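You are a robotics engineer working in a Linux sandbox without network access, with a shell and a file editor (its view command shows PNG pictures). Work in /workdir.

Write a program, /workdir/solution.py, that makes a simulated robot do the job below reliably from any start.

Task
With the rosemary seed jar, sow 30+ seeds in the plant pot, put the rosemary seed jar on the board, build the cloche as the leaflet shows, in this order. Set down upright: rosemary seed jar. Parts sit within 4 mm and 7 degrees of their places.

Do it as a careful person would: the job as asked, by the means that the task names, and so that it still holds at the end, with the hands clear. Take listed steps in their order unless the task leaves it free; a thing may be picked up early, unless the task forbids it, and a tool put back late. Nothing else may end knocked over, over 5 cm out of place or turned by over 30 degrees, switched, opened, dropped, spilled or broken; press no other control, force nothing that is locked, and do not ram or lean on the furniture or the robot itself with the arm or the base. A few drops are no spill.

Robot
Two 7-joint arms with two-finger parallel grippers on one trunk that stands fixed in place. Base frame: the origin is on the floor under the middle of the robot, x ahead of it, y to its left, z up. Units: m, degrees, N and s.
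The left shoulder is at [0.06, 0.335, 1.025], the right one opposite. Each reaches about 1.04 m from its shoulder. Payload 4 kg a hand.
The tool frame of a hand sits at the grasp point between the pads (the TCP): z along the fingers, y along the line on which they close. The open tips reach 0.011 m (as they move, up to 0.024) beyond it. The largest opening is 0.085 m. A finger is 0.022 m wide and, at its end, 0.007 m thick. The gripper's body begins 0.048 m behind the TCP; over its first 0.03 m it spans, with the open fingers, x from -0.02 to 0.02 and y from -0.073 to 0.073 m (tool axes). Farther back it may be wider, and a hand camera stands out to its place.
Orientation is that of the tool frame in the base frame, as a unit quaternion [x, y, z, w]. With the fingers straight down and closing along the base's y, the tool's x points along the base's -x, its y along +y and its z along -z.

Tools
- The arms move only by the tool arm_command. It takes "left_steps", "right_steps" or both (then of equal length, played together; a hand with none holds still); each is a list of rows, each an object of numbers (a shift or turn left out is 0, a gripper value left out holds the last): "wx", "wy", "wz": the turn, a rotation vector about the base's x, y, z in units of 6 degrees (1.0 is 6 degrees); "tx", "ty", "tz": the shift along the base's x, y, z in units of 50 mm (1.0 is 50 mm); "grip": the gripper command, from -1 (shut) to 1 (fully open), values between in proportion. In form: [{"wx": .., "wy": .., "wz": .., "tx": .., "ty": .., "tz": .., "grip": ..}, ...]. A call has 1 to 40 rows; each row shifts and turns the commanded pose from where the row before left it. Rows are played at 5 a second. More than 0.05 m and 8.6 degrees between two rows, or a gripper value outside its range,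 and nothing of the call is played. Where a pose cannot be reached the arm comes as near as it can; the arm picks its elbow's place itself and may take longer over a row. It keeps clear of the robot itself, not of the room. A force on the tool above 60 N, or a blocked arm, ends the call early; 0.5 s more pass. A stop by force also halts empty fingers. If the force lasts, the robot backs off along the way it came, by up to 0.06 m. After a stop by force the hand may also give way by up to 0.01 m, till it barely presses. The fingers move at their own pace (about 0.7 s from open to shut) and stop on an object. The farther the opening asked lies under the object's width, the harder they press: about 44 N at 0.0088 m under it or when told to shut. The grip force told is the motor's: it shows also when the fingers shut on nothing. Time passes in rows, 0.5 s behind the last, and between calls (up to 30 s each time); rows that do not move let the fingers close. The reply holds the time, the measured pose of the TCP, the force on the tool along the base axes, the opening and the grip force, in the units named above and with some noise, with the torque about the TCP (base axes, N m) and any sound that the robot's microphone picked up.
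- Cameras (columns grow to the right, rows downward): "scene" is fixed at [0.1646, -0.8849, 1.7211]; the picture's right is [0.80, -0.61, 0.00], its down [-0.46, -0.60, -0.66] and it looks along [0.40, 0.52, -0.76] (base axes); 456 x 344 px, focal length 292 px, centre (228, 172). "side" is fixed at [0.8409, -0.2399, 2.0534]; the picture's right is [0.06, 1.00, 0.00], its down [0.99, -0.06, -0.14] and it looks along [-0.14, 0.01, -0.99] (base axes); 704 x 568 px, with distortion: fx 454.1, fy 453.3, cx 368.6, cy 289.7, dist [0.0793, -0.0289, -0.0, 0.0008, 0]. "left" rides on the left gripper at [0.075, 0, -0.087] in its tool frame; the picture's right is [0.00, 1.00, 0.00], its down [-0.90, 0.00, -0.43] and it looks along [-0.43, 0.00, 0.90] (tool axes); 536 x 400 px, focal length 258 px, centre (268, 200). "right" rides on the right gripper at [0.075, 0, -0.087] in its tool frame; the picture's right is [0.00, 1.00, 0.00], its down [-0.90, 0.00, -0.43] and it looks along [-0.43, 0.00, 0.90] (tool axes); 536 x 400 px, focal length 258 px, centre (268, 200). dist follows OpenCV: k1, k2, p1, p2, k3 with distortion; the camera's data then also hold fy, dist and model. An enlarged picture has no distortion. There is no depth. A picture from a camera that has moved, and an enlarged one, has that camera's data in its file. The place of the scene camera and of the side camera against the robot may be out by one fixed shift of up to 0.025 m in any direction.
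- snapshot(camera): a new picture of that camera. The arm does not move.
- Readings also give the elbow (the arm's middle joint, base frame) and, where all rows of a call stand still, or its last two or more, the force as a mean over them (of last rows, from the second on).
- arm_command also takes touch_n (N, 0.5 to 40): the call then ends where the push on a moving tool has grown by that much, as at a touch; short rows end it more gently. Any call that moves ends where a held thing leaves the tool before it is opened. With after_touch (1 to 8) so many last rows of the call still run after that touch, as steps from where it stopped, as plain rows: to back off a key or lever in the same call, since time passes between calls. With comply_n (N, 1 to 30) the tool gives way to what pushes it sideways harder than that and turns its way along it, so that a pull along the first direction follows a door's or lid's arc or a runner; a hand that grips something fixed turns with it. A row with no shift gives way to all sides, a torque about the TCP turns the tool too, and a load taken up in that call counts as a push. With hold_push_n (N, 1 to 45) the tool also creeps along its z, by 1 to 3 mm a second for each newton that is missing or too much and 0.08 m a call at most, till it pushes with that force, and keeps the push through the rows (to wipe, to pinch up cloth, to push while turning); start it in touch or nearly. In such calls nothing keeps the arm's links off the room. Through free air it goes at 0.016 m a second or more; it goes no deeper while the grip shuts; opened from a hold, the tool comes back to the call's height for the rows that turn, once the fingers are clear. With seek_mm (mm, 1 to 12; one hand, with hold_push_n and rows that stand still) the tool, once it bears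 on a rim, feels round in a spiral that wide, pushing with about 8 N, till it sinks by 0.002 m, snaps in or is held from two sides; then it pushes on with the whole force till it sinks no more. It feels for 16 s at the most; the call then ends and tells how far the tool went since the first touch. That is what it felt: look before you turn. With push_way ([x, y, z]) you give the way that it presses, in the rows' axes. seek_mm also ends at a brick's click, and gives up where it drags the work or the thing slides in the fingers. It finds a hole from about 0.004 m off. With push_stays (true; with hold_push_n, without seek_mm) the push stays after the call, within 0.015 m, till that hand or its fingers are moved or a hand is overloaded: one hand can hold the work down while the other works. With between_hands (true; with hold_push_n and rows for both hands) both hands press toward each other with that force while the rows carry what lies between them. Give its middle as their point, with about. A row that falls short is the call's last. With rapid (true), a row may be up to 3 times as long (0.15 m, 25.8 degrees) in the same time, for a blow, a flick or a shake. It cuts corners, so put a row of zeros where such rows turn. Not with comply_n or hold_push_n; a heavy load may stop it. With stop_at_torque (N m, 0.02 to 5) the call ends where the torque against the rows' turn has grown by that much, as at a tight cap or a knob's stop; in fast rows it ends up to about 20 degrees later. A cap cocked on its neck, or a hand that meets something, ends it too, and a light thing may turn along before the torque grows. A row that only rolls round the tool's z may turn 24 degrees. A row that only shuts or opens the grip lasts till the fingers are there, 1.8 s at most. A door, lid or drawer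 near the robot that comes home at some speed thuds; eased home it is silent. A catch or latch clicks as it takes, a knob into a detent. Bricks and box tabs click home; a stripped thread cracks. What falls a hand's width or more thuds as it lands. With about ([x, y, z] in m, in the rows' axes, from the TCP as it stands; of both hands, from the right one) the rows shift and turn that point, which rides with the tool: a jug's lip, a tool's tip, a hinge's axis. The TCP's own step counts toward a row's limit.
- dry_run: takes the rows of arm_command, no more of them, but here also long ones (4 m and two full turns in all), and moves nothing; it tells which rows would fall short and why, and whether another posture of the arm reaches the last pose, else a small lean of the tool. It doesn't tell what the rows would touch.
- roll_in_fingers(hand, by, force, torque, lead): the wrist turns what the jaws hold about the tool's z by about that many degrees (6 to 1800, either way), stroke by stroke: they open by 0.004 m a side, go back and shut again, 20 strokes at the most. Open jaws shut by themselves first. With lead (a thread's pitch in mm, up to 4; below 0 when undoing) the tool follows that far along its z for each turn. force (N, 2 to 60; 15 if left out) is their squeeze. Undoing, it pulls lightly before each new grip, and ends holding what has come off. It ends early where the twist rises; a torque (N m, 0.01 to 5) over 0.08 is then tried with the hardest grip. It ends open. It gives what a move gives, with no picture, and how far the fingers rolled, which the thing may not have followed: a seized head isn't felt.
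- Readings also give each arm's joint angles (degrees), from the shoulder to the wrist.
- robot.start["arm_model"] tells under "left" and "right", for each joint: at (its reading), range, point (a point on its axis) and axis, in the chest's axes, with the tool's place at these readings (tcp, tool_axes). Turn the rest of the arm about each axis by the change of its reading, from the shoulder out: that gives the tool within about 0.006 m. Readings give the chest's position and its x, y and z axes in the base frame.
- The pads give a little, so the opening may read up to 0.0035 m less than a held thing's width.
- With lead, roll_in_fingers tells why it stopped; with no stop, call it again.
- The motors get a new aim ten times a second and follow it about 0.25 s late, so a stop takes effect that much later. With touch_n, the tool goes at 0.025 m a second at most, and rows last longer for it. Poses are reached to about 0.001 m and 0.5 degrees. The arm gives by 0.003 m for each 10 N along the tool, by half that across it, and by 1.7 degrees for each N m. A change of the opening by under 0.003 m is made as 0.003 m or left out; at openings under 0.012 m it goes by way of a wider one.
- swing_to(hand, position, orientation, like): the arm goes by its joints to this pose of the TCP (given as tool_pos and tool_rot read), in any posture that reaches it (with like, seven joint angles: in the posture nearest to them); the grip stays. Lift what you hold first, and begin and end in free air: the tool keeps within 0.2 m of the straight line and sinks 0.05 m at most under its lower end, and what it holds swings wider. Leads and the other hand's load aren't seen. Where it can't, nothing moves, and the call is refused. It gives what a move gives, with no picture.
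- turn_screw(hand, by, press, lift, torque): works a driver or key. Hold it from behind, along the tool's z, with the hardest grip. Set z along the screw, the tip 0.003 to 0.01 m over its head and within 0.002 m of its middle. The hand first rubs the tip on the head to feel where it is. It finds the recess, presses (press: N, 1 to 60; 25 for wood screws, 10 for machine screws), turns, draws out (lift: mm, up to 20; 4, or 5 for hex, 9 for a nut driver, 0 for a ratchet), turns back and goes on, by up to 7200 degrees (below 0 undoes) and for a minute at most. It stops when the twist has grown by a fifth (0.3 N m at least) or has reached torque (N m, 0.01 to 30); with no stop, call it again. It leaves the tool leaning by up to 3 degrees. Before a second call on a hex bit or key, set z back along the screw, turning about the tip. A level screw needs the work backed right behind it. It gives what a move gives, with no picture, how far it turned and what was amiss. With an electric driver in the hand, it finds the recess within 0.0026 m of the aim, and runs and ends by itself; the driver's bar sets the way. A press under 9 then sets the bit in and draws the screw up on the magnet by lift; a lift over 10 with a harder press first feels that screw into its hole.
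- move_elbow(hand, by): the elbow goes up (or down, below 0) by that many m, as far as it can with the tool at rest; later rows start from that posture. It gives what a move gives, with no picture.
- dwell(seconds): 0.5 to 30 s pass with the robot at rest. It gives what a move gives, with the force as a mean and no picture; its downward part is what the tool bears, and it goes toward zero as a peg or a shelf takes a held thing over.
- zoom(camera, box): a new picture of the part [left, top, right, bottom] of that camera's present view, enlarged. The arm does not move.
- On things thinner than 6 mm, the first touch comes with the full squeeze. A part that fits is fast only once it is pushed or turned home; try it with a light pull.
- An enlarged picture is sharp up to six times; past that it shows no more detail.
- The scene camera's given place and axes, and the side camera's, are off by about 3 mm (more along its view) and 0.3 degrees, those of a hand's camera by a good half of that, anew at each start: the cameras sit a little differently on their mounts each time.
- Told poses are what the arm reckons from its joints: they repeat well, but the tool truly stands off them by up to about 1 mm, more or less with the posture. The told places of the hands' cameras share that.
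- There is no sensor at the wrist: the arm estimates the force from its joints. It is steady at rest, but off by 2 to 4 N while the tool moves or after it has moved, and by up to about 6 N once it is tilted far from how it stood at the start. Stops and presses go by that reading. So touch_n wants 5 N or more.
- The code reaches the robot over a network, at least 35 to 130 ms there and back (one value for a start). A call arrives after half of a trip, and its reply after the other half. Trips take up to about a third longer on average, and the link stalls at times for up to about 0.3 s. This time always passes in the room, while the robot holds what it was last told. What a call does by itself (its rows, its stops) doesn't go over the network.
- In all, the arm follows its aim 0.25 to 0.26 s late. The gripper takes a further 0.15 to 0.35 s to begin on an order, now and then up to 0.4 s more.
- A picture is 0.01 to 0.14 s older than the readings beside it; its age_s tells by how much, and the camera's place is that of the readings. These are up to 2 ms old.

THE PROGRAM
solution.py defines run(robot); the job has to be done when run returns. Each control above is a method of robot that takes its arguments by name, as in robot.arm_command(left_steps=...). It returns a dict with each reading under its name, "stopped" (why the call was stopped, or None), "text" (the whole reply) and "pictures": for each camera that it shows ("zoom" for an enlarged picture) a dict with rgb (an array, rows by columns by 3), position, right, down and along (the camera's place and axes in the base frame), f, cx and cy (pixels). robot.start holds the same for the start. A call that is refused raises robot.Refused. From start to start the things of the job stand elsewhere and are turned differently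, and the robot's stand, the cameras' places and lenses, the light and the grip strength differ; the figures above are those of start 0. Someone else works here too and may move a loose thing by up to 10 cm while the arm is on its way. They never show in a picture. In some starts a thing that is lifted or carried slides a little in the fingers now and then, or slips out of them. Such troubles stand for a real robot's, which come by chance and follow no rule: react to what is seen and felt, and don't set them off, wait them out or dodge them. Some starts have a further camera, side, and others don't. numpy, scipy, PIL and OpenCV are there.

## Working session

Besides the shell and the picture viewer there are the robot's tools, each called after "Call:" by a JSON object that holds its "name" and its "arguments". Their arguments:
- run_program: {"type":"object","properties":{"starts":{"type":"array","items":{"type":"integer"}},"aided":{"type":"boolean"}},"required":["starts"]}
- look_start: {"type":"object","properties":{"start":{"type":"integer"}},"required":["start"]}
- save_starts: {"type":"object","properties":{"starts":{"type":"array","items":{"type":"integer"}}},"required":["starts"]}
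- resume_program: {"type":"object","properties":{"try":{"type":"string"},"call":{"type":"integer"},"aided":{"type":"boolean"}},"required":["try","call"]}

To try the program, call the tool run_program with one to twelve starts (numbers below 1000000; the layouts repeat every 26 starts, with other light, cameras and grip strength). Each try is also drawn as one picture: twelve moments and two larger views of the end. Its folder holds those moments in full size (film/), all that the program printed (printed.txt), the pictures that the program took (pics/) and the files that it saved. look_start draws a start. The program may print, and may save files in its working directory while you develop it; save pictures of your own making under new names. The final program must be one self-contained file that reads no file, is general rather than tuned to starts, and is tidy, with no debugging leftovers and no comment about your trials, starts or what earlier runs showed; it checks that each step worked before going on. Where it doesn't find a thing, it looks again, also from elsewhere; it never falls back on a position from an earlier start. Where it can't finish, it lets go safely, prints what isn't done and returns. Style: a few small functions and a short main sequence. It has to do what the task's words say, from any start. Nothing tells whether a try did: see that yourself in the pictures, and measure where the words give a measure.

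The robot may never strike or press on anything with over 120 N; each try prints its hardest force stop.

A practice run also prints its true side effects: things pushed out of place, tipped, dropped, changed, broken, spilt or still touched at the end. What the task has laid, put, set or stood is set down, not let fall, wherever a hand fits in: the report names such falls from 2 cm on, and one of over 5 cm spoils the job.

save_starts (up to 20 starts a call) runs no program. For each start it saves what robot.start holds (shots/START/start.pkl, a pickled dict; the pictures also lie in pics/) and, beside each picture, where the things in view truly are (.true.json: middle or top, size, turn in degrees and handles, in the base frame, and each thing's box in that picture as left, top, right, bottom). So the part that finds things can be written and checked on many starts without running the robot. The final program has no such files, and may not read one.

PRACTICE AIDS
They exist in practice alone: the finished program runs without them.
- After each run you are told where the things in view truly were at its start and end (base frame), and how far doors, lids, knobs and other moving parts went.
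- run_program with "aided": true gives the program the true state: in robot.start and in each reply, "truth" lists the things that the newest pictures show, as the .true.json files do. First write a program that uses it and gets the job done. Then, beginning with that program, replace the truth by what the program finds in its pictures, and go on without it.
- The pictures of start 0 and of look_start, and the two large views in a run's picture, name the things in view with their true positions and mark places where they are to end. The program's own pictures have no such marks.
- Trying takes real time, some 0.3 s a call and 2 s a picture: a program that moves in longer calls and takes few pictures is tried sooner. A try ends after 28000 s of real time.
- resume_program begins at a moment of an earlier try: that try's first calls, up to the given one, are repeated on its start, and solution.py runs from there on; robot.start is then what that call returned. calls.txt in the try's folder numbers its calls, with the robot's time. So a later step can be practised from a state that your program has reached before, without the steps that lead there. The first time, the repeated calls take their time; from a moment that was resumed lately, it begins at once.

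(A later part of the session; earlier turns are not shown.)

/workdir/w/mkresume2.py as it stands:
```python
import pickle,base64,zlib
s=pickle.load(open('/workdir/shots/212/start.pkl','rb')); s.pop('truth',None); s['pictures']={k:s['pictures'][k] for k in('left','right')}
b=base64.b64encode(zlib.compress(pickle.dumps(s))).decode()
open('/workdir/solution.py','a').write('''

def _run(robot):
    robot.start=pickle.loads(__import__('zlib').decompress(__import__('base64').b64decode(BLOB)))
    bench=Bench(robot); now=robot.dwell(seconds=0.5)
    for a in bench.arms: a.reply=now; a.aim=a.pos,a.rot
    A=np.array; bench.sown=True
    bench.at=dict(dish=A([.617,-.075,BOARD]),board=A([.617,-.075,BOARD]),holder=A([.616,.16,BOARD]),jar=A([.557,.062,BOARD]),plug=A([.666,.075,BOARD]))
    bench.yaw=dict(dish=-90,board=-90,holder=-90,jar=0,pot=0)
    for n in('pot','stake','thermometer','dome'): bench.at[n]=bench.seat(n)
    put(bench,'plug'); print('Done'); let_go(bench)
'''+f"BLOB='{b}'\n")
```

```bash
cd /workdir; sed -n 420,850p solution.py
```

```text
    def edges(self):
        """Edge direction as a doubled angle; its length is near 1 on the crest of any clear edge."""
        smooth = cv2.GaussianBlur(np.sqrt(self.rgb), (0, 0), 1.0)
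        dx, dy = (cv2.Scharr(smooth, -1, *order) / 32 for order in ((1, 0), (0, 1)))
        xx, yy, xy = (dx * dx).sum(2), (dy * dy).sum(2), (dx * dy).sum(2)
        floor = 0.02 + 3 * np.percentile(xx + yy, 30)
        return ((xx - yy + 2j * xy) / (cv2.dilate(xx + yy, np.ones((3, 3))) + floor)).astype(np.complex64)

    def soil(self):
        """Where the picture is dark and crumbly."""
        grey = np.sqrt(self.rgb).mean(2)
        crumbs = np.abs(gaussian_filter(grey, 1.5) - gaussian_filter(grey, 4))
        return ramp(gaussian_filter(crumbs, 4), 0.1, 0.2) * ramp(gaussian_filter(grey, 4), 9, 7.5)

    def redness(self):
        return self.rgb[..., 0] - self.rgb[..., 1]

    def grey(self):
        return self.rgb.mean(2)

    def dark(self):
        """Where the picture is dark but for thin glints."""
        return ramp(cv2.morphologyEx(self.grey(), cv2.MORPH_OPEN, np.ones((11, 11))), 80, 50)

    def wire(self):
        """Where the picture has thin dark lines."""
        return ramp(self.grey() / (cv2.morphologyEx(self.grey(), cv2.MORPH_CLOSE, np.ones((31, 31))) + 1), 0.6, 0.3)

    def tint(self):
        """How much greener than red the picture is, as it is through the jar's glass."""
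        return ramp(-cv2.blur(self.redness(), (5, 5)) / (cv2.blur(self.grey(), (5, 5)) + 5), -0.5, 0.2)

    def colour(self, name):
        hue, saturation, value = cv2.split(cv2.cvtColor(cv2.blur(self.rgb, (3, 3)) / 255, cv2.COLOR_RGB2HSV))
        wanted, tolerance, full = COLOURS[name]
        return (ramp(np.abs((hue - wanted + 180) % 360 - 180), tolerance, tolerance / 2)
                * ramp(saturation, 0.6 * full, full) * ramp(value, 0.04, 0.1))

    def layer(self, name, blur):
        if (name, blur) not in self.maps:
            if blur:
                made = gaussian_filter(self.layer(name, 0), blur) * (np.sqrt(1 + blur) if name == 'edges' else 1)
            else:
                made = self.colour(name) if name in COLOURS else getattr(self, name)()
            self.maps[name, blur] = made
        return self.maps[name, blur]

    def sample(self, name, local, blur=0):
        at = self.pixels(local)
        return map_coordinates(self.layer(name, blur), [at[..., 1], at[..., 0]], order=int(blur < 2))


def turns(poses):
    """The rotations of poses, each given as foot, tilt as a level rotation vector, yaw, and squash along x."""
    return (Rot.from_rotvec(poses[..., 3:6] * [1, 1, 0], degrees=True)
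            * Rot.from_rotvec(poses[..., 3:6] * Z, degrees=True))


def placing(view, look, poses):
    """For each pose, the look's axes and its foot in the camera's frame."""
    if look.round:
        poses = np.c_[poses[:, :5], bearing(view.eye - poses[:, :3]), poses[:, 6]]
    axes = view.axes @ turns(poses).as_matrix() * (1 - poses[:, None, 6:] * X)
    return axes.transpose(0, 2, 1), view.local(poses[:, None, :3])


def outline_at(view, look, axes, feet):
    """The outline's points in the camera's frame, and their normals in the picture as complex numbers."""
    points, wire = look.outline[:, :3] @ axes + feet, look.outline[:, 6:]
    normals = np.cross(points, look.outline[:, 3:6] @ axes)
    square = (normals ** 2).sum(-1, keepdims=True)
    return (points + normals * wire / np.sqrt(np.maximum(square - wire ** 2, 1e-5)),
            normals[..., 0] + 1j * normals[..., 1] + 1e-12)


def match(view, look, poses, blur=0):
    """For each pose, the share of the outline that lies on edges and of each patch that has its colour."""
    axes, feet = placing(view, look, poses)
    points, normals = outline_at(view, look, axes, feet)
    shares = [(view.sample('edges', points, blur) * normals.conj() / normals).real]
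    shares += [view.sample(colour, spots @ axes + feet, blur) for colour, spots in look.patches]
    return np.column_stack([share.mean(1) for share in shares])


def fit(view, look, pose, reach, gain=0.0):
    """The best pose near a guess, or None where the look isn't there: a grid search, then differential evolution.

    Each row of reach is the largest change of the pose in one way. The guess stays unless it is beaten by `gain`.
    """
    size = np.linalg.norm(look.outline[:, :3], axis=1).max()
    spans, step = np.linalg.norm(reach * np.r_[1, 1, 1, np.radians([size] * 3), size], axis=1), 0.001
    while np.prod(2 * np.ceil(spans / step) + 1) > 20000:
        step *= 1.2
    counts = np.ceil(spans / step)
    tries = np.array(list(itertools.product(*[np.arange(-n, n + 1) / n for n in counts])))
    blur, random = 0.1 * step * view.f / max(0.1, view.local(pose[:3])[2]), np.random.default_rng(0)
    for shrink in 0.85 ** np.arange(30):
        scores = match(view, look, pose + tries @ reach, min(2, int(blur * shrink))) @ look.weights
        order = np.argsort(0.02 * (tries ** 2).sum(1) - scores)
        elite = tries[order[:80]]
        a, b, c = random.choice(elite, (3, 800))
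        tries = np.vstack([elite, a + 0.6 * (b - c) + 0.3 * shrink * random.normal(size=a.shape) / counts]).clip(-1, 1)
    poses = np.array([pose, pose + elite[0] @ reach])
    shares = match(view, look, poses)
    best = np.argmax(shares @ look.weights + (gain, 0))
    evidence = np.r_[shares[best, :2], -np.diff(shares[best, 2:4])]
    return poses[best] if (evidence[:look.least.shape[1]] >= look.least).all(1).any() else None


def ways(level=0.0, up=0.0, yaw=0.0, tilt=0.0, pivot=0.0, squash=0.0):
    """The reach of a fit along the base's axes; it tilts about a point `pivot` above the foot."""
    sizes = np.array([level, level, up, tilt, tilt, yaw, squash])
    reach = np.diag(sizes)
    reach[3, 1], reach[4, 0] = np.radians(tilt) * pivot, -np.radians(tilt) * pivot
    return reach[sizes > 0]


class Camera:
    """A hand's camera; the pads in its first picture tell where on the hand it really sits."""

    def __init__(self, arm):
        self.arm, self.first, self.to_tool = arm, arm.robot.start['pictures'][arm.hand], arm.rot.inv()
        self.size = np.array(self.first['rgb'].shape[1::-1])
        told = self.to_tool.apply(self.first['position'] - arm.pos)
        pads = fit(View(self.first, told, self.to_tool), LOOKS['pads'], np.zeros(7), ways(0.006, 0.008))
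        self.mount = told if pads is None else told - pads[:3]

    @property
    def eye(self):
        return self.arm.pos + self.arm.rot.apply(self.mount)

    def enlarge(self, low, high):
        reply = self.arm.robot.zoom(camera=self.arm.hand, box=np.r_[low, high].astype(int).tolist())
        return View(reply['pictures']['zoom'], self.eye)

    def whole(self):
        """The whole view, put together from its four quarters enlarged."""
        half = self.size // 2
        rows = [[self.enlarge(half * (x, y), half * (x + 1, y + 1)) for x in (0, 1)] for y in (0, 1)]
        view = rows[0][0]
        view.rgb = np.vstack([np.hstack([tile.rgb for tile in row]) for row in rows])
        return view

    def close_up(self, look, poses):
        """A picture that holds the look at all these poses, and the part of the look that is in view."""
        lens = View(self.first, self.eye, self.arm.rot * self.to_tool)
        points = outline_at(lens, look, *placing(lens, look, poses))[0]
        at = lens.pixels(points)
        inside = ((at[0] > 0) & (at[0] < self.size)).all(1)
        if inside.mean() < 0.3:
            return None, None
        at = at[:, inside].reshape(-1, 2).clip(0, self.size)
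        least = max(1 / 6, lens.f * 0.08 / np.median(points[..., 2]) / self.size[1])
        box = self.size * np.clip((1.15 * np.ptp(at, axis=0) / self.size).max(), least, 1)
        low = ((at.min(0) + at.max(0) - box) / 2).clip(0, self.size - box)
        return self.enlarge(low, low + box), look._replace(outline=look.outline[inside])

    def measure(self, name, foot, reach, yaw=0.0, axis=Z, squash=0.0, gain=0.0):
        """The pose of a look near a guess, or None where it isn't there."""
        guess = np.r_[foot, Rot.align_vectors([axis], [Z])[0].as_rotvec(degrees=True)[:2], yaw, squash]
        view, look = self.close_up(LOOKS[name], guess + np.vstack([0 * guess, reach, -reach]))
        return view and fit(view, look, guess, reach, gain)


# ---------------------------------------------------------------- the bench and the ways over it

class Bench:
    """The arms, and where the foot of each thing was last seen and how it was turned."""

    def __init__(self, robot):
        self.arms = [Arm(robot, 'left'), Arm(robot, 'right')]
        self.at, self.yaw, self.blind, self.sown = {}, {}, [], False

    def other(self, arm):
        return self.arms[arm is self.arms[0]]

    def cylinders(self, *left_out):
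        """What the arms keep clear of: the things, the robot's trunk and the leaflet's side of the table."""
        rows = [(*p[:2], radius, p[2] + top) for name, p in self.at.items() if name not in left_out
                for radius, top in SHAPES.get(name, [])]
        rows += [(0, 0, 0.05, 2.0)] + [(0.06, y, 0.12, 0.89) for y in (-0.35, -0.12, 0.12, 0.35)]
        if 'holder' in self.at:
            along, across = heading(self.yaw['holder'] + 90), heading(self.yaw['holder'])
            rows += [(*(self.at['holder'] + u * along + v * across)[:2], 0.012, self.at['holder'][2] + HOLDER_TOP)
                     for u in np.linspace(-0.061, 0.061, 8) for v in (-0.01, 0.01)]
        if 'board' in self.at:
            x, y = self.at['board'][:2]
            rows += [(x + dx, y - dy, 0.05, 1.07) for dx in (-0.06, 0, 0.06) for dy in np.arange(0.356, 0.7, 0.1)]
        return np.array(rows)

    def height_over(self, name, start, end):
        """Lowest height of a thing's foot that clears all that stands between two places."""
        cylinders = self.cylinders(name)
        line = np.linspace(start[:2], end[:2], 40)
        gaps = np.linalg.norm(line[:, None] - cylinders[:, :2], axis=-1).min(0) - cylinders[:, 2]
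        height = cylinders[gaps < SHAPES[name][0][0] + 0.02, 3].max(initial=BOARD) + (0.03 if name in RODS else 0.015)
        return max(height, JAR_ALOFT) if name == 'jar' else height

    def outward(self, name):
        """From the dish's middle toward a rod's socket."""
        return heading(self.yaw['dish']) * (1 if name == 'thermometer' else -1)

    def seat(self, name):
        """Where a part's foot is to end."""
        base, height = SEATS[name]
        return self.at[base] + height * Z + (SOCKET_RADIUS * self.outward(name) if name in RODS else 0)

    def free_spots(self):
        """The places on the board with most room around them."""
        cylinders, yaw = self.cylinders('jar'), self.yaw['board']
        spots = np.array([self.at['board'] + u * heading(yaw) + v * heading(yaw + 90)
                          for u in np.arange(-0.24, 0.245, 0.015) for v in np.arange(-0.06, 0.065, 0.02)])
        room = (np.linalg.norm(spots[:, None, :2] - cylinders[:, :2], axis=-1) - cylinders[:, 2]).min(1)
        return spots[room > 0.75 * room.max()]


def tcp_for(name, foot, rot):
    return foot + GRIPS[name].height * Z - rot.apply(GRIPS[name].reach * Z)


def leaving(pos, rot, back):
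    """From a pose back along the fingers, then up."""
    away = pos - back * rot.apply(Z)
    return [(pos, rot), (away, rot), (at_height(away, max(away[2] + 0.01, HIGH)), rot)]


def yaws_for(name, slot=0.0):
    """The fingers are in line with the flat stake's slot, and nearly so for the thermometer, which is to turn little.

    A hand that lies low comes from the robot's side only.
    """
    if name in RODS:
        return slot % 180 - 90 + np.array([0] if name == 'stake' else [-24, -12, 0, 12, 24])
    return range(-60, 61, 12) if GRIPS[name].roll else range(-96, 97, 12)


def fetch_leg(bench, name, lean):
    """From high up to a stand-off, on to the grasp, and up with the thing; not from where it was lost from sight."""
    grip, foot, paths = GRIPS[name], bench.at[name], []
    lifted = at_height(foot, bench.height_over(name, foot, bench.seat(name)))
    yaws = yaws_for(name, bench.yaw['holder'])
    failed = [yaw for place, yaw in bench.blind if apart(place, foot) < 0.01]
    for yaw in [yaw for yaw in yaws if all(abs(yaw - other) > 18 for other in failed)] or yaws:
        rot = attitude(yaw, lean, grip.roll)
        paths.append(leaving(tcp_for(name, foot, rot), rot, grip.standoff)[::-1] + [(tcp_for(name, lifted, rot), rot)])
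    return Leg(paths, bench.cylinders(name), grip.opening)


def place_leg(bench, name, lean):
    """Across to above the seat, down, and away; the pot must not hide a rod's socket from the camera."""
    grip, paths = GRIPS[name], []
    seats = bench.free_spots() if name == 'jar' else [bench.seat(name)]
    yaws = yaws_for(name, bench.yaw['dish'])
    if name in RODS:
        yaws = [yaw for yaw in yaws if heading(yaw) @ bench.outward(name) < 0.1]
    for yaw, seat in itertools.product(yaws, seats):
        rot, above = attitude(yaw, lean, grip.roll), at_height(seat, bench.height_over(name, bench.at[name], seat))
        paths.append([(tcp_for(name, above, rot), rot)] + leaving(tcp_for(name, seat, rot), rot, 0.07))
    return Leg(paths, bench.cylinders(name, *['pot'] * (name in RODS)), grip.opening)


def pour_leg(bench):
    """The jar's mouth stays over the pot's middle and sinks while the hand rolls, and back."""
    grip, paths = GRIPS['jar'], []
    mouth = attitude(0, grip.leans[0], 180).inv().apply((0.086 - grip.height) * Z)
    for yaw, way in itertools.product(yaws_for('jar'), (1, -1)):
        path = []
        for roll in np.linspace(0, 160, 11):
            rot = attitude(yaw, np.interp(roll, (0, 90, 160), (grip.leans[0], 76, 93)), 180 + way * roll)
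            height = np.interp(roll, (0, 90, 125, 150), (JAR_ALOFT + 0.086 - MAT, 0.175, 0.147, 0.137))
            path.append((bench.at['pot'] + height * Z - rot.apply(mouth), rot))
        paths.append(path + path[-2::-1])
    return Leg(paths, bench.cylinders('jar', 'pot'), 0.04)


def righting_leg(bench, lean):
    """Down to the fallen jar and up; then the hand leans over till the jar is upright, and sets it where it stood."""
    name, home, paths = 'fallen jar', bench.at['jar'], []
    yaw = bench.yaw[name] % 360 - 180
    rot = attitude(yaw, -lean, 180)
    grasp = tcp_for(name, bench.at[name], rot)
    for last in [last + turn for last in yaws_for('jar') for turn in (-360, 0, 360) if abs(last + turn - yaw) < 200]:
        turning = [(grasp + share * (home - grasp) + (0.07 + 0.1 * share) * Z,
                    attitude(yaw + share * (last - yaw), 90 * share - lean, 180)) for share in np.linspace(0, 1, 7)]
        upright = turning[-1][1]
        paths.append([(grasp + 0.12 * Z, rot), (grasp, rot), *turning,
                      *leaving(home + JAR_WAIST * Z, upright, 0.08)])
    return Leg(paths, bench.cylinders('jar'), GRIPS[name].opening)


def plans_for(bench, name):
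    """The legs that take a thing to its seat, for each lean of the hand."""
    for lean in GRIPS[name].leans:
        pouring = [] if bench.sown else [pour_leg(bench)]
        yield [fetch_leg(bench, name, lean), *pouring, place_leg(bench, name, lean)]


def pose_plan(bench, pos, rot):
    return [Leg([[(np.array(pos), rot)]], bench.cylinders(), 0.085)]


def rise(arm):
    if arm.pos[2] < HIGH - 0.02:
        arm.move(at_height(arm.pos, HIGH))


def park(bench, arm):
    """Out of the way at its own side, with its camera on the board."""
    spot = (0.32, 0.56 * arm.side, 1.25)
    if np.linalg.norm(arm.pos - spot) > 0.02:
        _, posture, path = best_way(arm, pose_plan(bench, spot, attitude(-50 * arm.side, 58, 180)), swing=True)
        arm.swing(*path[0], posture)


def begin(bench, plans):
    """Swings an arm to the start of the first easy plan, or else of the easiest; the other arm parks."""
    for arm in bench.arms:
        rise(arm)
    options = []
    for rank, legs in enumerate(plans):
        for arm in bench.arms:
            cost, posture, path = best_way(arm, legs, swing=True)
            options.append((cost + 3 * rank, posture, path, arm))
        cost, posture, path, arm = min(options, key=lambda option: option[0])
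        if cost < 5:
            break
    if cost > 200:
        raise Setback('no arm has a clear way')
    park(bench, bench.other(arm))
    arm.swing(*path[0], posture)
    return arm, path


# ---------------------------------------------------------------- finding the things

LOOKOUTS = [(0.45, 0.0), (0.60, 0.0), (0.36, 0.0), (0.50, 0.22), (0.50, -0.22)]
FIRST_HEIGHTS = {'thermometer': BOARD + HOLDER_FLOOR, 'jar': MAT, 'pot': MAT}

# How far from its guess a thing is looked for: level, in height (from near only) and in yaw.
REACHES = {'board': (0.1, 0, 10), 'holder': (0.016, 0.004, 8), 'dish': (0.012, 0, 0), 'thermometer': (0.016, 0, 0),
           'stake': (0.008, 0, 4), 'fallen jar': (0.012, 0.006, 12)}


def locate(bench, arm, name, guess=None, look=None, leeway=1.0):
    """Looks for a thing near a guess, or near where it was last seen, and notes where it is.

    The thermometer may lean, and then its top counts. A pot that has been held may still be a little oval.
    """
    guess = bench.at[name] if guess is None else guess
    level, up, yaw = leeway * np.array(REACHES.get(name, (0.012, 0.005, 0)))
    near = np.linalg.norm(guess - arm.camera.eye) < 0.36
    tilt, squash = 7 * (name == 'thermometer'), 0.03 * (name == 'pot' and name in bench.yaw)
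    pose = arm.camera.measure(look or name, guess, ways(level, up * near, yaw, tilt, ROD_LENGTH, squash),
                              bench.yaw.get(name, 0), squash=squash)
    if pose is None:
        return False
    bench.at[name] = pose[:3] + ROD_LENGTH * at_height(turns(pose).apply(Z), 0)
    if yaw:
        bench.yaw[name] = pose[5]
    if name == 'holder':
        bench.at['stake'] = pose[:3] - ROD_OFFSET * heading(pose[5] + 90) + HOLDER_FLOOR * Z
        bench.at['thermometer'][2] = bench.at['stake'][2]
    return True


def candidates(bench, name):
    """Poses all over the table; a fallen jar lies near where it stood, any way round."""
    height = bench.at[name][2] if name in bench.at else FIRST_HEIGHTS.get(name, BOARD)
    ranges = np.arange(0.42, 1.12, 0.004), np.arange(-0.55, 0.65, 0.004), [height], [0]
    if name == 'fallen jar':
        (x, y, height), span = bench.at['jar'], np.arange(-0.18, 0.18, 0.004)
        ranges = x + span, y + span, [height], range(0, 360, 12)
    return np.array([(x, y, z, 0, 0, yaw, 0) for x, y, z, yaw in itertools.product(*ranges)])


def search(bench, arm, view, name):
    """Tries the likeliest places of a wide picture in enlarged ones; the dome's neck must not pass for the jar."""
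    look, grid = LOOKS[name], candidates(bench, name)
    scores = np.concatenate([match(view, look, part, 2) for part in np.array_split(grid, 20)]) @ look.weights
    for _ in range(4):
        best = grid[np.argmax(scores)]
        if name == 'fallen jar':
            bench.yaw[name] = best[5]
        if locate(bench, arm, name, best[:3], name + ' from afar' * ('jar' in name), 1.7 if name == 'dish' else 1):
            return True
        scores[np.linalg.norm(grid[:, :3] - best[:3], axis=1) < 0.03] = -np.inf
    return False


def find_dish(bench, arm, view):
    """Its sockets confirm it and tell how it is turned; once they may be hidden, they count only if it has moved."""
    before = bench.at.get('dish')
    if not search(bench, arm, view, 'dish'):
        return False
    seen = bench.at.pop('dish')
    if before is not None:
        bench.at['dish'] = before
        if apart(before, seen) < 0.008:
            return True
    pose = arm.camera.measure('sockets', seen, ways(0.004, 0, 180))
    if pose is not None:
        bench.at['dish'], bench.yaw['dish'] = seen, pose[5]
    return pose is not None


def find(bench, arm, view, name):
    """The dish leads to the board, and the thermometer to the holder with the stake."""
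    if name == 'dish':
        return find_dish(bench, arm, view)
    if name == 'board':
        if 'dish' not in bench.yaw:
            return False
        bench.yaw.setdefault('board', bench.yaw['dish'])
        return locate(bench, arm, 'board', bench.at['dish'])
    if name == 'stake':
        if 'board' not in bench.yaw or not search(bench, arm, view, 'thermometer'):
            return False
        across = heading(bench.yaw.setdefault('holder', bench.yaw['board']) + 90)
        return locate(bench, arm, 'holder', bench.at['thermometer'] - ROD_OFFSET * across - HOLDER_FLOOR * Z)
    return search(bench, arm, view, name)


def lookouts(bench, places):
    """Brings an arm to one place above the table after another."""
    for x, y in places:
        with suppress(Setback):
            yield begin(bench, [pose_plan(bench, (x, y, 1.28), attitude(0, 36, 180))])[0]


def survey(bench, names, optional=(), first=0):
    """Finds things, from as many lookouts as it takes."""
```

```bash
cd /workdir; sed -n 850,1262p solution.py; diff w/solution_062.py solution.py; ls runs | tail -30
```

```text
    """Finds things, from as many lookouts as it takes."""
    missing = [*optional, *names]
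    for arm in lookouts(bench, LOOKOUTS[first:] + LOOKOUTS[:first]):
        view = arm.camera.whole()
        missing = [name for name in missing if not find(bench, arm, view, name)]
        if not missing:
            break
    if set(missing) & set(names):
        raise Trouble('not found: ' + ', '.join(missing))


def sight_dish(bench):
    """A close look at the dish before the pot hides it; the board may lie high, so the height seen counts by half."""
    near, rot = bench.at['dish'] + (-0.1, 0, 0.16), attitude(0, 36, 180)
    arm, path = begin(bench, [[Leg([[(at_height(near, HIGH), rot), (near, rot)]], bench.cylinders(), 0.085)]])
    seen = None if arm.move(*path[1]) else arm.camera.measure('dish', bench.at['dish'], ways(0.012, 0.006))
    if seen is None:
        raise Setback('the dish is not where it was')
    bench.at['dish'] = at_height(seen, (seen[2] + BOARD) / 2)


def count_seeds(bench, arm):
    """The number of seeds that show on the soil, by the area of their colour."""
    if not locate(bench, arm, 'pot'):
        return 0
    view, _ = arm.camera.close_up(LOOKS['pot'], np.r_[bench.at['pot'], 0, 0, 0, 0][None])
    pitch = 0.0003
    grid = np.array(list(itertools.product(np.arange(-0.04, 0.04, pitch), repeat=2)))
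    soil = bench.at['pot'] + np.insert(grid[np.linalg.norm(grid, axis=1) < 0.038], 2, 0.078, axis=1)
    redness, grey = (view.sample(layer, view.local(soil)) for layer in ('redness', 'grey'))
    return (redness - np.median(redness) > 10 + 0.3 * np.median(grey)).sum() * pitch ** 2 / SEED_AREA


# ---------------------------------------------------------------- taking and carrying

PLAY = {'jar': ways(0.007, 0.010, tilt=10, pivot=0.06), 'pot': ways(0.007, 0.010, tilt=8, pivot=0.082),
        'stake': ways(0.001, 0, tilt=7, pivot=0.114), 'thermometer': ways(0.001, 0.008, tilt=10, pivot=0.114),
        'dome': ways(0.005, 0.008, tilt=7, pivot=0.18), 'plug': ways(0.006, 0.007)}


def inspect(arm):
    """Measures how the held thing lies in the fingers; the deeper the tapered pot hangs, the more oval it is."""
    name = arm.load.name
    squash = np.interp(arm.pos[2] - arm.foot[2], (0.040, 0.054), (0.058, 0.095)) * (name == 'pot')
    for leeway in (1, 2) if arm.read('width') > GRIPS[name].empty else ():
        pose = arm.camera.measure('held ' + name, arm.foot, leeway * PLAY[name], bearing(arm.rot.apply(Y)),
                                  arm.rot.apply(arm.load.axis), squash, gain=0.15 * (name in RODS))
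        if pose is not None:
            return arm.hold(name, pose[:3], turns(pose).apply(Z))
    raise Setback(f'the {name} has slipped')


def carry(arm, poses, **speed):
    """Moves with a load; where the robot stops for a slip, goes on only if the load is still there."""
    for pose in poses:
        for _ in range(4):
            stopped = arm.move(*pose, **speed)
            if not stopped:
                break
            arm.wait(0.7)
            inspect(arm)
        if stopped:
            raise Setback(stopped)


def pose_for(arm, foot, rot=None, axis=Z):
    """The pose of the TCP, turned as little as can be from rot, that has the load's foot and axis as given."""
    rot = arm.aim[1] if rot is None else rot
    rot = Rot.align_vectors([axis], [rot.apply(arm.load.axis)])[0] * rot
    return foot - rot.apply(arm.load.foot), rot


def lift(arm, height):
    if height > arm.foot[2] + 0.002:
        carry(arm, [pose_for(arm, at_height(arm.foot, height))], step=0.015, turn=3)


def close_in(bench, arm, name, path):
    """Goes to the grasp in short moves, and looks before each that the thing is still there."""
    grip, rot = GRIPS[name], path[0][1]
    landmark, look = ('holder', 'holder from near') if name == 'stake' else (name, name)
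    arm.grip(grip.opening)
    if grip.roll and not locate(bench, arm, landmark):
        raise Setback(f'the {name} is not where it was')
    for share in (1, 0.65, 0.3, 0):
        stopped = arm.move(tcp_for(name, bench.at[name], rot) - share * grip.standoff * rot.apply(Z), rot,
                           step=0.03 if share == 1 else 0.012)
        if stopped or not locate(bench, arm, landmark, look=look, leeway=1 if share == 1 else 0.3):
            arm.shift((share - 1) * grip.standoff * rot.apply(Z), step=0.012)
            bench.blind.append((bench.at[name], bearing(rot.apply(Z))))
            raise Setback(stopped or f'the {name} is not where it was')
    arm.move(tcp_for(name, bench.at[name], rot), step=0.004)


def fetch(bench, name):
    """Takes a thing and lifts it; gives the arm and the lean of its hand."""
    arm, path = begin(bench, plans_for(bench, name))
    close_in(bench, arm, name, path)
    arm.grip(GRIPS[name].squeeze)
    arm.wait(0.8)
    arm.hold(name, bench.at[name], Z)
    arm.taken_as = path[0][1]
    carry(arm, [(arm.aim[0] + (0.04 if name in RODS else 0.018) * Z, arm.aim[1])], step=0.008)
    inspect(arm)
    bench.at[name] = at_height(arm.foot, bench.at[name][2])
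    lift(arm, bench.height_over(name, arm.foot, bench.seat(name)))
    return arm, np.degrees(np.arccos(-path[0][1].apply(Z)[2]))


def cross_over(bench, arm, foot, rot, axis=Z):
    """Carries the load upright to a place, high enough for all that stands between."""
    height = max(foot[2], arm.foot[2], bench.height_over(arm.load.name, arm.foot, foot))
    lift(arm, height)
    carry(arm, [pose_for(arm, at_height(foot, height), rot, axis), pose_for(arm, foot, rot, axis)], step=0.018, turn=3)
    inspect(arm)


def bring_over(bench, arm, lean, aside=0.0, axis=Z):
    """Carries the load to above its seat; gives the seat."""
    name = arm.load.name
    _, _, path = best_way(arm, [place_leg(bench, name, lean)], swing=False)
    above, seat = (pos - tcp_for(name, 0 * Z, rot) for pos, rot in path[:2])
    cross_over(bench, arm, above + aside, path[0][1], axis)
    return seat


def line_up(arm, foot, axis=Z):
    """Sets the load's foot and axis, and takes up what the arm falls short."""
    carry(arm, [pose_for(arm, foot, axis=axis)], step=0.008, turn=2)
    for _ in range(3):
        if apart(arm.foot, foot) > 0.0003:
            arm.shift(foot - arm.foot, step=0.008)
    if apart(arm.foot, foot) > 0.002:
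        raise Setback('the arm falls short')


def lower(arm, height, step=0.002, touch=6):
    """Straight down till the load's foot is at that height; tells whether it met something before."""
    return bool(arm.shift((height - arm.foot[2]) * Z, step=step, touch_n=touch))


def release(bench, arm):
    """Opens and draws away; beside the tapered pot the hand first sinks back to where there is room."""
    name, foot, grip = arm.load.name, arm.foot, GRIPS[arm.load.name]
    arm.grip(grip.opening)
    arm.load, bench.at[name], bench.yaw[name] = None, foot, bearing(arm.rot.apply(Y))
    if name == 'pot':
        arm.move(at_height(arm.pos, foot[2] + grip.height - 0.003), step=0.004)
    arm.shift(arm.rot.apply(-0.08 * Z) if grip.roll else 0.04 * Z, step=0.012)


def insert(arm, hole, mouth, yaw, axis=Z):
    """Sights a hole, lowers the held rod into it and gives its place.

    A miss tells the height of the rod's tip; after more misses the rod is tried a little nearer and farther.
    """
    name, ahead = arm.load.name, heading(bearing(arm.rot.apply(Z)))
    for nudge in (0, 0, -0.0012, 0.0012, -0.0024, 0.0024):
        inspect(arm)
        seen = arm.camera.measure(hole, mouth, ways(0.005, 0, 3 * (name == 'stake')), yaw)
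        if seen is None:
            raise Setback(f'the {hole} is not where it was')
        line_up(arm, seen[:3] + nudge * ahead + 0.02 * Z, axis)
        if not lower(arm, mouth[2] - 0.015) or arm.foot[2] < mouth[2] - 0.008:
            return seen[:3]
        arm.hold(name, at_height(arm.foot, mouth[2]), arm.rot.apply(arm.load.axis))
        arm.shift(0.022 * Z, step=0.004)
    raise Setback(f'the {name} does not go into the {hole}')


def put_back(bench, arm, home):
    """The load may have slid unseen, so it goes back high and comes down by touch."""
    name = arm.load.name
    height = max(arm.foot[2], bench.height_over(name, arm.foot, home)) + 0.02
    way = [pose_for(arm, at_height(arm.foot, height)), pose_for(arm, at_height(home, height), arm.taken_as),
           pose_for(arm, home + 0.047 * Z, arm.taken_as)]
    for pose in way:
        for _ in range(3):
            if not arm.move(*pose, step=0.015, turn=3):
                break
    if name in RODS:
        with suppress(Setback):
            insert(arm, name + ' hole', home + (HOLDER_TOP - HOLDER_FLOOR) * Z, bench.yaw['holder'])
    if lower(arm, home[2] - 0.003, step=0.003) and name == 'pot':
        arm.hold(name, at_height(arm.foot, home[2]), Z)


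def let_go(bench):
    """Puts what a hand may still hold back where it was taken, and lifts the hands."""
    for arm in bench.arms:
        if arm.load:
            name = arm.load.name
            home = bench.at[name]
            if arm.read('width') > GRIPS[name].empty:
                put_back(bench, arm, home)
            release(bench, arm)
            bench.at[name] = home
        rise(arm)


# ---------------------------------------------------------------- the steps

def pour(bench, arm, lean):
    """Empties the jar over the pot's middle, after a last look at the pot with the jar on its side."""
    _, _, path = best_way(arm, [pour_leg(bench), place_leg(bench, 'jar', lean)], swing=False)
    cross_over(bench, arm, at_height(bench.at['pot'], JAR_ALOFT), path[0][1])
    carry(arm, path[1:6])
    planned = bench.at['pot']
    if not locate(bench, arm, 'pot'):
        carry(arm, path[4::-1])
        raise Setback('the pot is not where it was')
    path = [(pos + bench.at['pot'] - planned, rot) for pos, rot in path]
    carry(arm, path[6:9])
    carry(arm, path[9:12], turn=3)
    arm.wait(1.0)
    carry(arm, path[12:], turn=8)
    inspect(arm)


def stand_up(bench):
    """Stands the fallen jar up again."""
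    name, home = 'fallen jar', bench.at['jar']
    to_foot = heading(bench.yaw[name])
    arm, path = begin(bench, ([righting_leg(bench, lean)] for lean in GRIPS[name].leans))
    close_in(bench, arm, name, path)
    arm.grip(GRIPS[name].squeeze)
    arm.wait(0.8)
    arm.hold('jar', bench.at.pop(name) + GRIPS[name].height * Z + JAR_WAIST * to_foot, -to_foot)
    arm.taken_as = path[-1][1]
    carry(arm, path[2:-3], step=0.015)
    inspect(arm)
    line_up(arm, home + 0.012 * Z)
    settle(arm, home[2])
    release(bench, arm)


def watch(bench, arm, name):
    """Asks the parked hand's camera whether a thing that the load hides has been moved."""
    seen = bench.other(arm).camera.measure(name, bench.at[name], ways(0.11))
    if seen is not None and apart(seen, bench.at[name]) > 0.01:
        raise Setback(f'the {name} was moved')


def settle(arm, height, step=0.002):
    """Sets the load down, and sees that it stands upright and as low as its seat."""
    lower(arm, height - 0.005, step)
    inspect(arm)
    if arm.foot[2] > height + 0.006 or arm.rot.apply(arm.load.axis)[2] < np.cos(np.radians(5)):
        raise Setback(f'the {arm.load.name} caught on something')


def set_jar(bench, arm, lean):
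    if not bench.sown:
        pour(bench, arm, lean)
    spot = bring_over(bench, arm, lean)
    line_up(arm, spot + 0.012 * Z)
    inspect(arm)
    line_up(arm, spot + 0.008 * Z)
    settle(arm, spot[2])
    release(bench, arm)


def set_pot(bench, arm, lean):
    seat = bring_over(bench, arm, lean)
    line_up(arm, seat + 0.018 * Z)
    watch(bench, arm, 'dish')
    inspect(arm)
    line_up(arm, seat + 0.014 * Z)
    settle(arm, seat[2], step=0.0015)
    release(bench, arm)


def set_rod(bench, arm, lean):
    """The rod passes the pot's rim a little to the outside, and drops the last bit as the fingers cannot follow.

    Seen from so near, the two sockets also tell best where the dish is.
    """
    name = arm.load.name
    out = bench.outward(name)
    tilt = 0.04 * out * (name == 'thermometer')
    mouth = bring_over(bench, arm, lean, 0.004 * out, Z + tilt) + (SOCKET_TOP - DISH_FLOOR) * Z
    line_up(arm, mouth + 0.022 * Z + 0.003 * out, Z + tilt)
    socket = insert(arm, name + ' socket', mouth, bench.yaw['dish'], Z + tilt)
    bench.at['dish'] = bench.at['dish'] + (socket - mouth) / (1 + RODS.index(name))
    release(bench, arm)


def set_dome(bench, arm, lean):
    """The dome passes the rods' tops midway between them, as they may lean, and is centred below them.

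    Little of the dish shows through the glass, so that look counts by half; after a touch the dome is tried aside.
    """
    out, known = bench.outward('thermometer'), bench.at['dish']
    aside = out * (0.0025 + out @ ((bench.at['stake'] + bench.at['thermometer']) / 2 - known))
    bring_over(bench, arm, lean)
    if not locate(bench, arm, 'dish', look='dish under glass', leeway=0.25):
        raise Setback('the dish is not where it was')
    bench.at['dish'] = (known + bench.at['dish']) / 2
    seat = bench.seat('dome')
    for nudge in (0 * X, X, -X, Y, -Y):
        line_up(arm, seat + aside + 0.0015 * nudge + 0.128 * Z)
        if not lower(arm, seat[2] + 0.03, step=0.005):
            line_up(arm, seat + 0.0025 * nudge + 0.024 * Z)
            lower(arm, seat[2] - 0.006, step=0.003)
            if arm.foot[2] < seat[2] + 0.004:
                return release(bench, arm)
        arm.shift((seat[2] + 0.13 - arm.foot[2]) * Z, step=0.01)
        inspect(arm)
    raise Setback('the dome does not go down')


def press(arm, top):
    """Pushes down on a place with the shut fingertips."""
    arm.grip(0)
    arm.move(top + 0.014 * Z - arm.aim[1].apply(FINGERTIP), step=0.012)
    arm.shift(-0.034 * Z, step=0.002, touch_n=38)
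    arm.shift(0.06 * Z, step=0.012)
    arm.grip(0.085)


def set_plug(bench, arm, lean):
    """The plug is started in its hole from the grip, and then pushed home."""
    bring_over(bench, arm, lean)
    for _ in range(3):
        if not locate(bench, arm, 'dome', look='held dome'):
            raise Setback('the dome is not where it was')
        seat = bench.seat('plug')
        line_up(arm, seat + 0.016 * Z)
        lower(arm, seat[2] - 0.006, touch=14)
        inspect(arm)
        if arm.foot[2] < seat[2] + 0.009:
            release(bench, arm)
            return press(arm, seat + 0.025 * Z)
        arm.shift(0.025 * Z, step=0.004)
        inspect(arm)
    raise Setback('the plug does not go in')


SETTERS = {'jar': set_jar, 'pot': set_pot, 'stake': set_rod, 'thermometer': set_rod, 'dome': set_dome, 'plug': set_plug}


def sits(bench, arm, name):
    """Whether the thing is seen standing in its place."""
    seat = at_height(bench.at[name], bench.at['board'][2]) if name == 'jar' else bench.seat(name)
    if not locate(bench, arm, name, seat):
        return False
    return apart(bench.at[name], seat) < (0.014 if name in RODS else 0.006) and abs(bench.at[name][2] - seat[2]) < 0.004


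def find_again(bench, name, attempt):
    """Looks for a thing and for what it goes to; a jar that isn't seen standing may have fallen over."""
    bench.at.pop('fallen jar', None)
    try:
        survey(bench, [name], optional=[SEATS[name][0] if bench.sown else 'pot'], first=attempt)
    except Trouble:
        if name != 'jar':
            raise
        survey(bench, ['fallen jar'])


def make_room(bench):
    """Where the jar crowds the plug, it goes to a freer place on the board."""
    if apart(bench.at['jar'], bench.at['plug']) < 0.075:
        put(bench, 'jar')
        bench.blind.clear()


def put(bench, name):
    """Takes a thing to its place; after a setback, looks around and starts over."""
    for attempt in range(4):
        try:
            if 'fallen jar' in bench.at:
                stand_up(bench)
            if name == 'pot':
                sight_dish(bench)
            if name == 'plug' and attempt > 1:
                make_room(bench)
            arm, lean = fetch(bench, name)
            SETTERS[name](bench, arm, lean)
            if sits(bench, arm, name) or any(sits(bench, arm, name) for arm in lookouts(bench, LOOKOUTS[:2])):
                return
            print(f'The {name} does not sit in its place.')
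        except Setback as setback:
            print(f'Setback: {setback}.')
            let_go(bench)
        find_again(bench, name, attempt)
    raise Trouble(f'the {name} could not be put in its place')


def sow(bench):
    for _ in range(2):
        put(bench, 'jar')
        bench.sown = any(count_seeds(bench, arm) >= SEEDS_WANTED for arm in lookouts(bench, LOOKOUTS[1::-1]))
        if bench.sown:
            return
    raise Trouble('too few seeds show in the pot')


def run(robot):
    bench = Bench(robot)
    to_do = list(SETTERS)
    try:
        survey(bench, ['dish', 'board', 'stake', 'dome', 'plug', 'jar', 'pot'])
        while to_do:
            if to_do[0] == 'jar':
                sow(bench)
            else:
                put(bench, to_do[0])
            to_do.pop(0)
        print('Done: the seeds are sown, the jar is on the board and the cloche is built.')
    except (Trouble, robot.Refused) as trouble:
        print(f'Stopped: {trouble}. Not done: {", ".join(to_do)}.')
    let_go(bench)
591c591
<         self.at, self.yaw, self.blind = {}, {}, []
---
>         self.at, self.yaw, self.blind, self.sown = {}, {}, [], False
713c713
<         pouring = [pour_leg(bench)] if name == 'jar' else []
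---
>         pouring = [] if bench.sown else [pour_leg(bench)]
1102c1102,1103
<     pour(bench, arm, lean)
---
>     if not bench.sown:
>         pour(bench, arm, lean)
1202c1203
<         survey(bench, [name], optional=['pot' if name == 'jar' else SEATS[name][0]], first=attempt)
---
>         survey(bench, [name], optional=[SEATS[name][0] if bench.sown else 'pot'], first=attempt)
1208a1210,1216
> def make_room(bench):
>     """Where the jar crowds the plug, it goes to a freer place on the board."""
>     if apart(bench.at['jar'], bench.at['plug']) < 0.075:
>         put(bench, 'jar')
>         bench.blind.clear()
> 
> 
1216a1225,1226
>             if name == 'plug' and attempt > 1:
>                 make_room(bench)
1232c1242,1243
<         if any(count_seeds(bench, arm) >= SEEDS_WANTED for arm in lookouts(bench, LOOKOUTS[1::-1])):
---
>         bench.sown = any(count_seeds(bench, arm) >= SEEDS_WANTED for arm in lookouts(bench, LOOKOUTS[1::-1]))
>         if bench.sown:
059_start155
059_start158
061_start131
061_start158
061_start184
062_start178
062_start179
062_start182
062_start185
062_start187
062_start189
062_start191
062_start193
062_start197
062_start203
062_start207
062_start210
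063_start209
063_start212
063_start214
063_start216
063_start218
063_start220
063_start221
063_start222
063_start224
063_start226
063_start228
063_start232
064_start212
```

```bash
cd /workdir; bash build.sh && python w/mkresume2.py; cat src/y_dev.py | head -120; sed -n 222,240p runs/063_start212/calls.txt; cat runs/063_start212/printed.txt
```

```text
1262 w/clean.py


# ======================= development hooks
import pickle, time, builtins, traceback
NAMES={'rosemary seed jar':'jar','plant pot':'pot','cloche dish':'dish','plant stake':'stake','stem thermometer':'thermometer','clear dome':'dome','vent plug':'plug','stake holder':'holder','cloche leaflet':'leaflet','cloche board':'board'}
D=dict(n=0,T={},last={},t=0,pic=None,score=0,calls=0,bench=None,rel=None)
def log(*a):
    with open('log.txt','a') as f: builtins.print(f"{D['t']:5.0f} c{D['calls']}",*a,file=f)
def print(*a): log('PRINT',*a); builtins.print(*a)
def mm(v): return '['+' '.join('%.1f'%(1000*x) for x in v)+']'
class Spy:
    def __init__(s,r): s.r=r; s.start=r.start; s.Refused=r.Refused
    def __getattr__(s,k):
        def call(**a):
            D['calls']+=1
            try: r=getattr(s.r,k)(**a)
            except s.r.Refused as e: log('REFUSED',k,e); raise
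            D['t']=r.get('t',D['t'])
            if k=='zoom':
                D['pic']=r['pictures']['zoom']; D['T']={NAMES[t['name']]:t for t in r.get('truth') or [] if t['name'] in NAMES and 'centre' in t}
                held=[a.load.name for a in D['bench'].arms if a.load] if D['bench'] else []
                for t in r.get('truth') or []:
                    if 'centre' not in t: continue
                    n=NAMES.get(t['name'],t['name']); o=D['last'].get(n)
                    if n not in held and o and np.linalg.norm(np.subtract(t['centre'],o['centre']))>0.0025: log('MOVED',n,mm(np.subtract(t['centre'],o['centre'])),'yaw',t['yaw']-o['yaw'],'tilt',t['tilt'])
                    D['last'][n]=None if n in held else t
            elif r['stopped'] or 'out of reach' in r['text'] or any(w in r['text'] for w in ('sound','heard','thud','click')):
                h='left' if 'left_steps' in a or a.get('hand')=='left' else 'right'
                extra=[l[:90] for l in r['text'].split('\n') if not l.startswith(('head pan','t:','left_','right_','chest','left joints','right joints','truth','stopped'))]
                log('stop:',str(r['stopped'])[:60],'F',r[h+'_wrist_force'],'w',r[h+'_width'],extra)
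            return r
        return call
_fit=fit
def fit(view,look,pose,reach,gain=0.0):
    p=_fit(view,look._replace(least=np.array([[-9.0]])),pose,reach,gain); s=match(view,look,p[None])[0]
    D['fit']=(p,s@look.weights,s,pose); return p if (np.r_[s[:2],-np.diff(s[2:4])][:look.least.shape[1]]>=look.least).all(1).any() else None
def truth_for(name,pose):
    T=D['T']; ax=turns(pose).apply(Z); base=name.replace('held ','').replace(' under glass','').replace(' from near','').replace(' from afar','')
    if name.endswith('socket') and 'dish' in T:
        d=T['dish']; return pose[:3]-np.r_[d['centre'][:2],d['foot_top_z'][0]+SOCKET_TOP]-SOCKET_RADIUS*heading(d['yaw'])*(1 if name[0]=='t' else -1),d
    if name=='sockets': base='dish'
    if name=='board' and 'board' not in T: base='dish'
    if base not in T: return None,None
    t=T[base]; h=(t['foot_top_z'][1]-t['foot_top_z'][0])/2
    return np.r_[(pose[:3]+h*ax-t['centre'])[:2],pose[2]-t['foot_top_z'][name=='board' and base=='board']],t
_measure=Camera.measure
def measure(self,name,foot,reach,yaw=0.0,axis=Z,squash=0.0,gain=0.0):
    D['fit']=None; r=_measure(self,name,foot,reach,yaw,axis,squash,gain); arm=self.arm
    if D['fit'] is None: log('  see',name,'out of view'); return r
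    p,s,o,guess=D['fit']; e,t=truth_for(name,p); D['n']+=1; tag='%03d_%s'%(D['n'],name.replace(' ','-'))
    held=bool(arm.load and arm.load.name==name.replace('held ',''))
    cv2.imwrite(tag+'.png',D['pic']['rgb'][:,:,::-1])
    pickle.dump(dict({k:v for k,v in D['pic'].items() if k!='rgb'},name=name,eye=self.eye,guess=guess,reach=reach,pose=p,score=s,outline=o[0],shares=o,truth=D['T'],err=e,held=held,tcp=arm.pos,quat=arm.rot.as_quat(),ok=r is not None,ctx=D.get('ctx'),load=arm.load and arm.load.name),open(tag+'.pkl','wb'))
    x=''
    if e is not None:
        x='err '+mm(e)
        if not LOOKS[name].round and 'pot' not in name: x+=' dyaw %.1f'%((p[5]-t['yaw']+90)%180-90)
        if name=='pot' and p[6]: x+=' squash %.3f'%p[6]
        if name=='thermometer': x+=' tilt %.1f/%s'%(np.hypot(*p[3:5]),t['tilt'])
        if held: x+=' tilt %.1f/%s'%(np.hypot(*p[3:5]),t['tilt'])
    log('  see' if r is not None else '  NOT',tag,' '.join('%.2f'%x for x in o[:2]),'d',mm(p[:3]-guess[:3]),x,'w %.1f f %.1f'%(1000*arm.read('width'),arm.read('finger_force')) if held else '')
    return r
Camera.measure=measure
_whole=Camera.whole
def whole(self):
    v=_whole(self); D['n']+=1; tag='%03d_whole'%D['n']; cv2.imwrite(tag+'.png',v.rgb[:,:,::-1].astype(np.uint8))
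    pickle.dump(dict(name='whole',eye=v.eye,f=v.f,cx=v.centre[0]+0.5,cy=v.centre[1]+0.5,right=v.axes[0],down=v.axes[1],along=v.axes[2],truth=D['T']),open(tag+'.pkl','wb')); return v
Camera.whole=whole
def traced(f,show=None):
    def g(*a,**k):
        old=D.get('ctx'); D['ctx']=f.__name__
        try: r=f(*a,**k)
        finally: D['ctx']=old
        if show: log(f.__name__,show(r,*a))
        return r
    return g
_send=Arm.send
def send(self,rows,**o):
    a=self.aim; r=_send(self,rows,**o)
    if not r and self.aim is not a: log('REBASE',mm(self.pos-a[0]),'%.1f'%np.degrees((self.rot*a[1].inv()).magnitude()),np.degrees(self.joints).round().tolist())
    return r
Arm.send=send
def desc(r):
    e=r.as_euler('ZYZ',degrees=True); return f'y{e[0]:.0f} l{180-e[1]:.0f}'
_best=best_way
def best_way(arm,legs,swing):
    r=_best(arm,legs,swing); D.setdefault('costs',[]).append(arm.hand[0]+'%.0f'%r[0]); return r
begin=traced(begin,lambda r,*a:(r[0].hand,desc(r[1][0][1]),D.pop('costs')))
bring_over=traced(bring_over,lambda r,b,arm,*a:(desc(arm.rot),D.pop('costs')))
lower=traced(lower,lambda r,arm,h,*a:(r,'foot %.4f aim %.4f'%(arm.foot[2],h),arm.read('wrist_force').tolist()))
count_seeds=traced(count_seeds,lambda r,*a:'%.0f'%r)
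sits=traced(sits,lambda r,b,arm,n:(n,bool(r)))
search,close_in,inspect=traced(search),traced(close_in),traced(inspect)
watch=traced(watch)
_Bench=Bench
def Bench(robot):
    D['bench']=_Bench(robot); return D['bench']
_run=run
def run(robot):
    try: _run(Spy(robot))
    except Exception: print('EXC',traceback.format_exc()[-900:])
    L=D['last']
    if L.get('dish'):
        d=L['dish']; c=np.array(d['centre'])
        for n,u in(('pot',0),('stake',-1),('thermometer',1),('dome',0),('plug',0)):
            if L.get(n): log('END',n,mm((L[n]['centre']-c-u*SOCKET_RADIUS*heading(d['yaw']))[:2]),'z %.0f'%(1000*(L[n]['foot_top_z'][0]-d['foot_top_z'][0]-SEATS[n][1]-DISH_FLOOR*(n=='plug'))),'tilt',L[n]['tilt'])
222 444.8 s arm_command
223 454.0 s swing_to
224 464.6 s swing_to
225 465.8 s arm_command
226 468.9 s arm_command
227 469.0 s zoom
228 470.7 s arm_command
229 470.9 s zoom
230 472.6 s arm_command
231 475.7 s arm_command
232 479.8 s swing_to
233 479.9 s zoom
234 479.9 s zoom
235 480.0 s zoom
236 480.1 s zoom
237 481.5 s zoom
238 482.6 s zoom
239 500.2 s swing_to
240 501.0 s arm_command
Setback: the plug is not where it was.
Setback: the plug is not where it was.
Setback: no arm has a clear way.
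Setback: no arm has a clear way.
Stopped: the plug could not be put in its place. Not done: plug.
```

Call:
{"name": "resume_program", "arguments": {"try": "063_start212", "call": 231, "aided": true}}

```text
start 212: the program ran to its end; ended at 728 s after 108 calls; force stops 0; side effects: none; picture: runs/066_start212/film.png
truly, at the start (base frame, m): rosemary seed jar middle [0.681, 0.268, 0.843], turned -84.0 degrees; plant pot middle [0.86, -0.174, 0.846], turned -76.0 degrees; board top [0.617, -0.075, 0.808], turned -90.0 degrees; cloche dish middle [0.617, -0.075, 0.826], turned -90.0 degrees; plant stake middle [0.571, 0.157, 0.869], turned -90.0 degrees; stem thermometer middle [0.664, 0.163, 0.869], turned -90.0 degrees; clear dome middle [0.618, -0.27, 0.901], turned -90.0 degrees; vent plug middle [0.666, 0.075, 0.82], turned -90.0 degrees; cloche board middle [0.617, -0.075, 0.804], turned -90.0 degrees; stake holder middle [0.616, 0.16, 0.823], turned -90.0 degrees
truly, at the end (base frame, m): rosemary seed jar middle [0.557, -0.287, 0.851], turned -123.0 degrees; plant pot middle [0.617, -0.074, 0.878], turned -50.0 degrees; board top [0.617, -0.075, 0.808], turned -90.0 degrees; cloche dish middle [0.618, -0.075, 0.826], turned -90.0 degrees; plant stake middle [0.617, -0.018, 0.872], turned -90.0 degrees; stem thermometer middle [0.617, -0.137, 0.872], turned -97.0 degrees; clear dome middle [0.617, -0.074, 0.908], turned -54.0 degrees; vent plug middle [0.617, -0.075, 1.001], turned -71.0 degrees; cloche board middle [0.617, -0.075, 0.804], turned -90.0 degrees; stake holder middle [0.616, 0.16, 0.823], turned -89.0 degrees
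truly, parts that move: seed drawer slides from 0 (shut) to 300 (open) mm: 0 at the start, 0 to 0 on the way, 0 at the end; kitchen scale tare button slides from 0 (shut) to 2 (open) mm: -0 at the start, -0 to -0 on the way, -0 at the end; mister nozzle turns from 0 (shut) to 90 (open) degrees: 90 at the start, 90 to 90 on the way, 90 at the end; mister trigger turns from 0 (shut) to 20 (open) degrees: -0 at the start, -0 to -0 on the way, -0 at the end; label drawer slides from 0 (shut) to 300 (open) mm: 0 at the start, 0 to 0 on the way, 0 at the end; cloth drawer slides from 0 (shut) to 300 (open) mm: 0 at the start, 0 to 0 on the way, 0 at the end
Setback: the plug is not where it was.
Setback: the plug is not where it was.
Done
```

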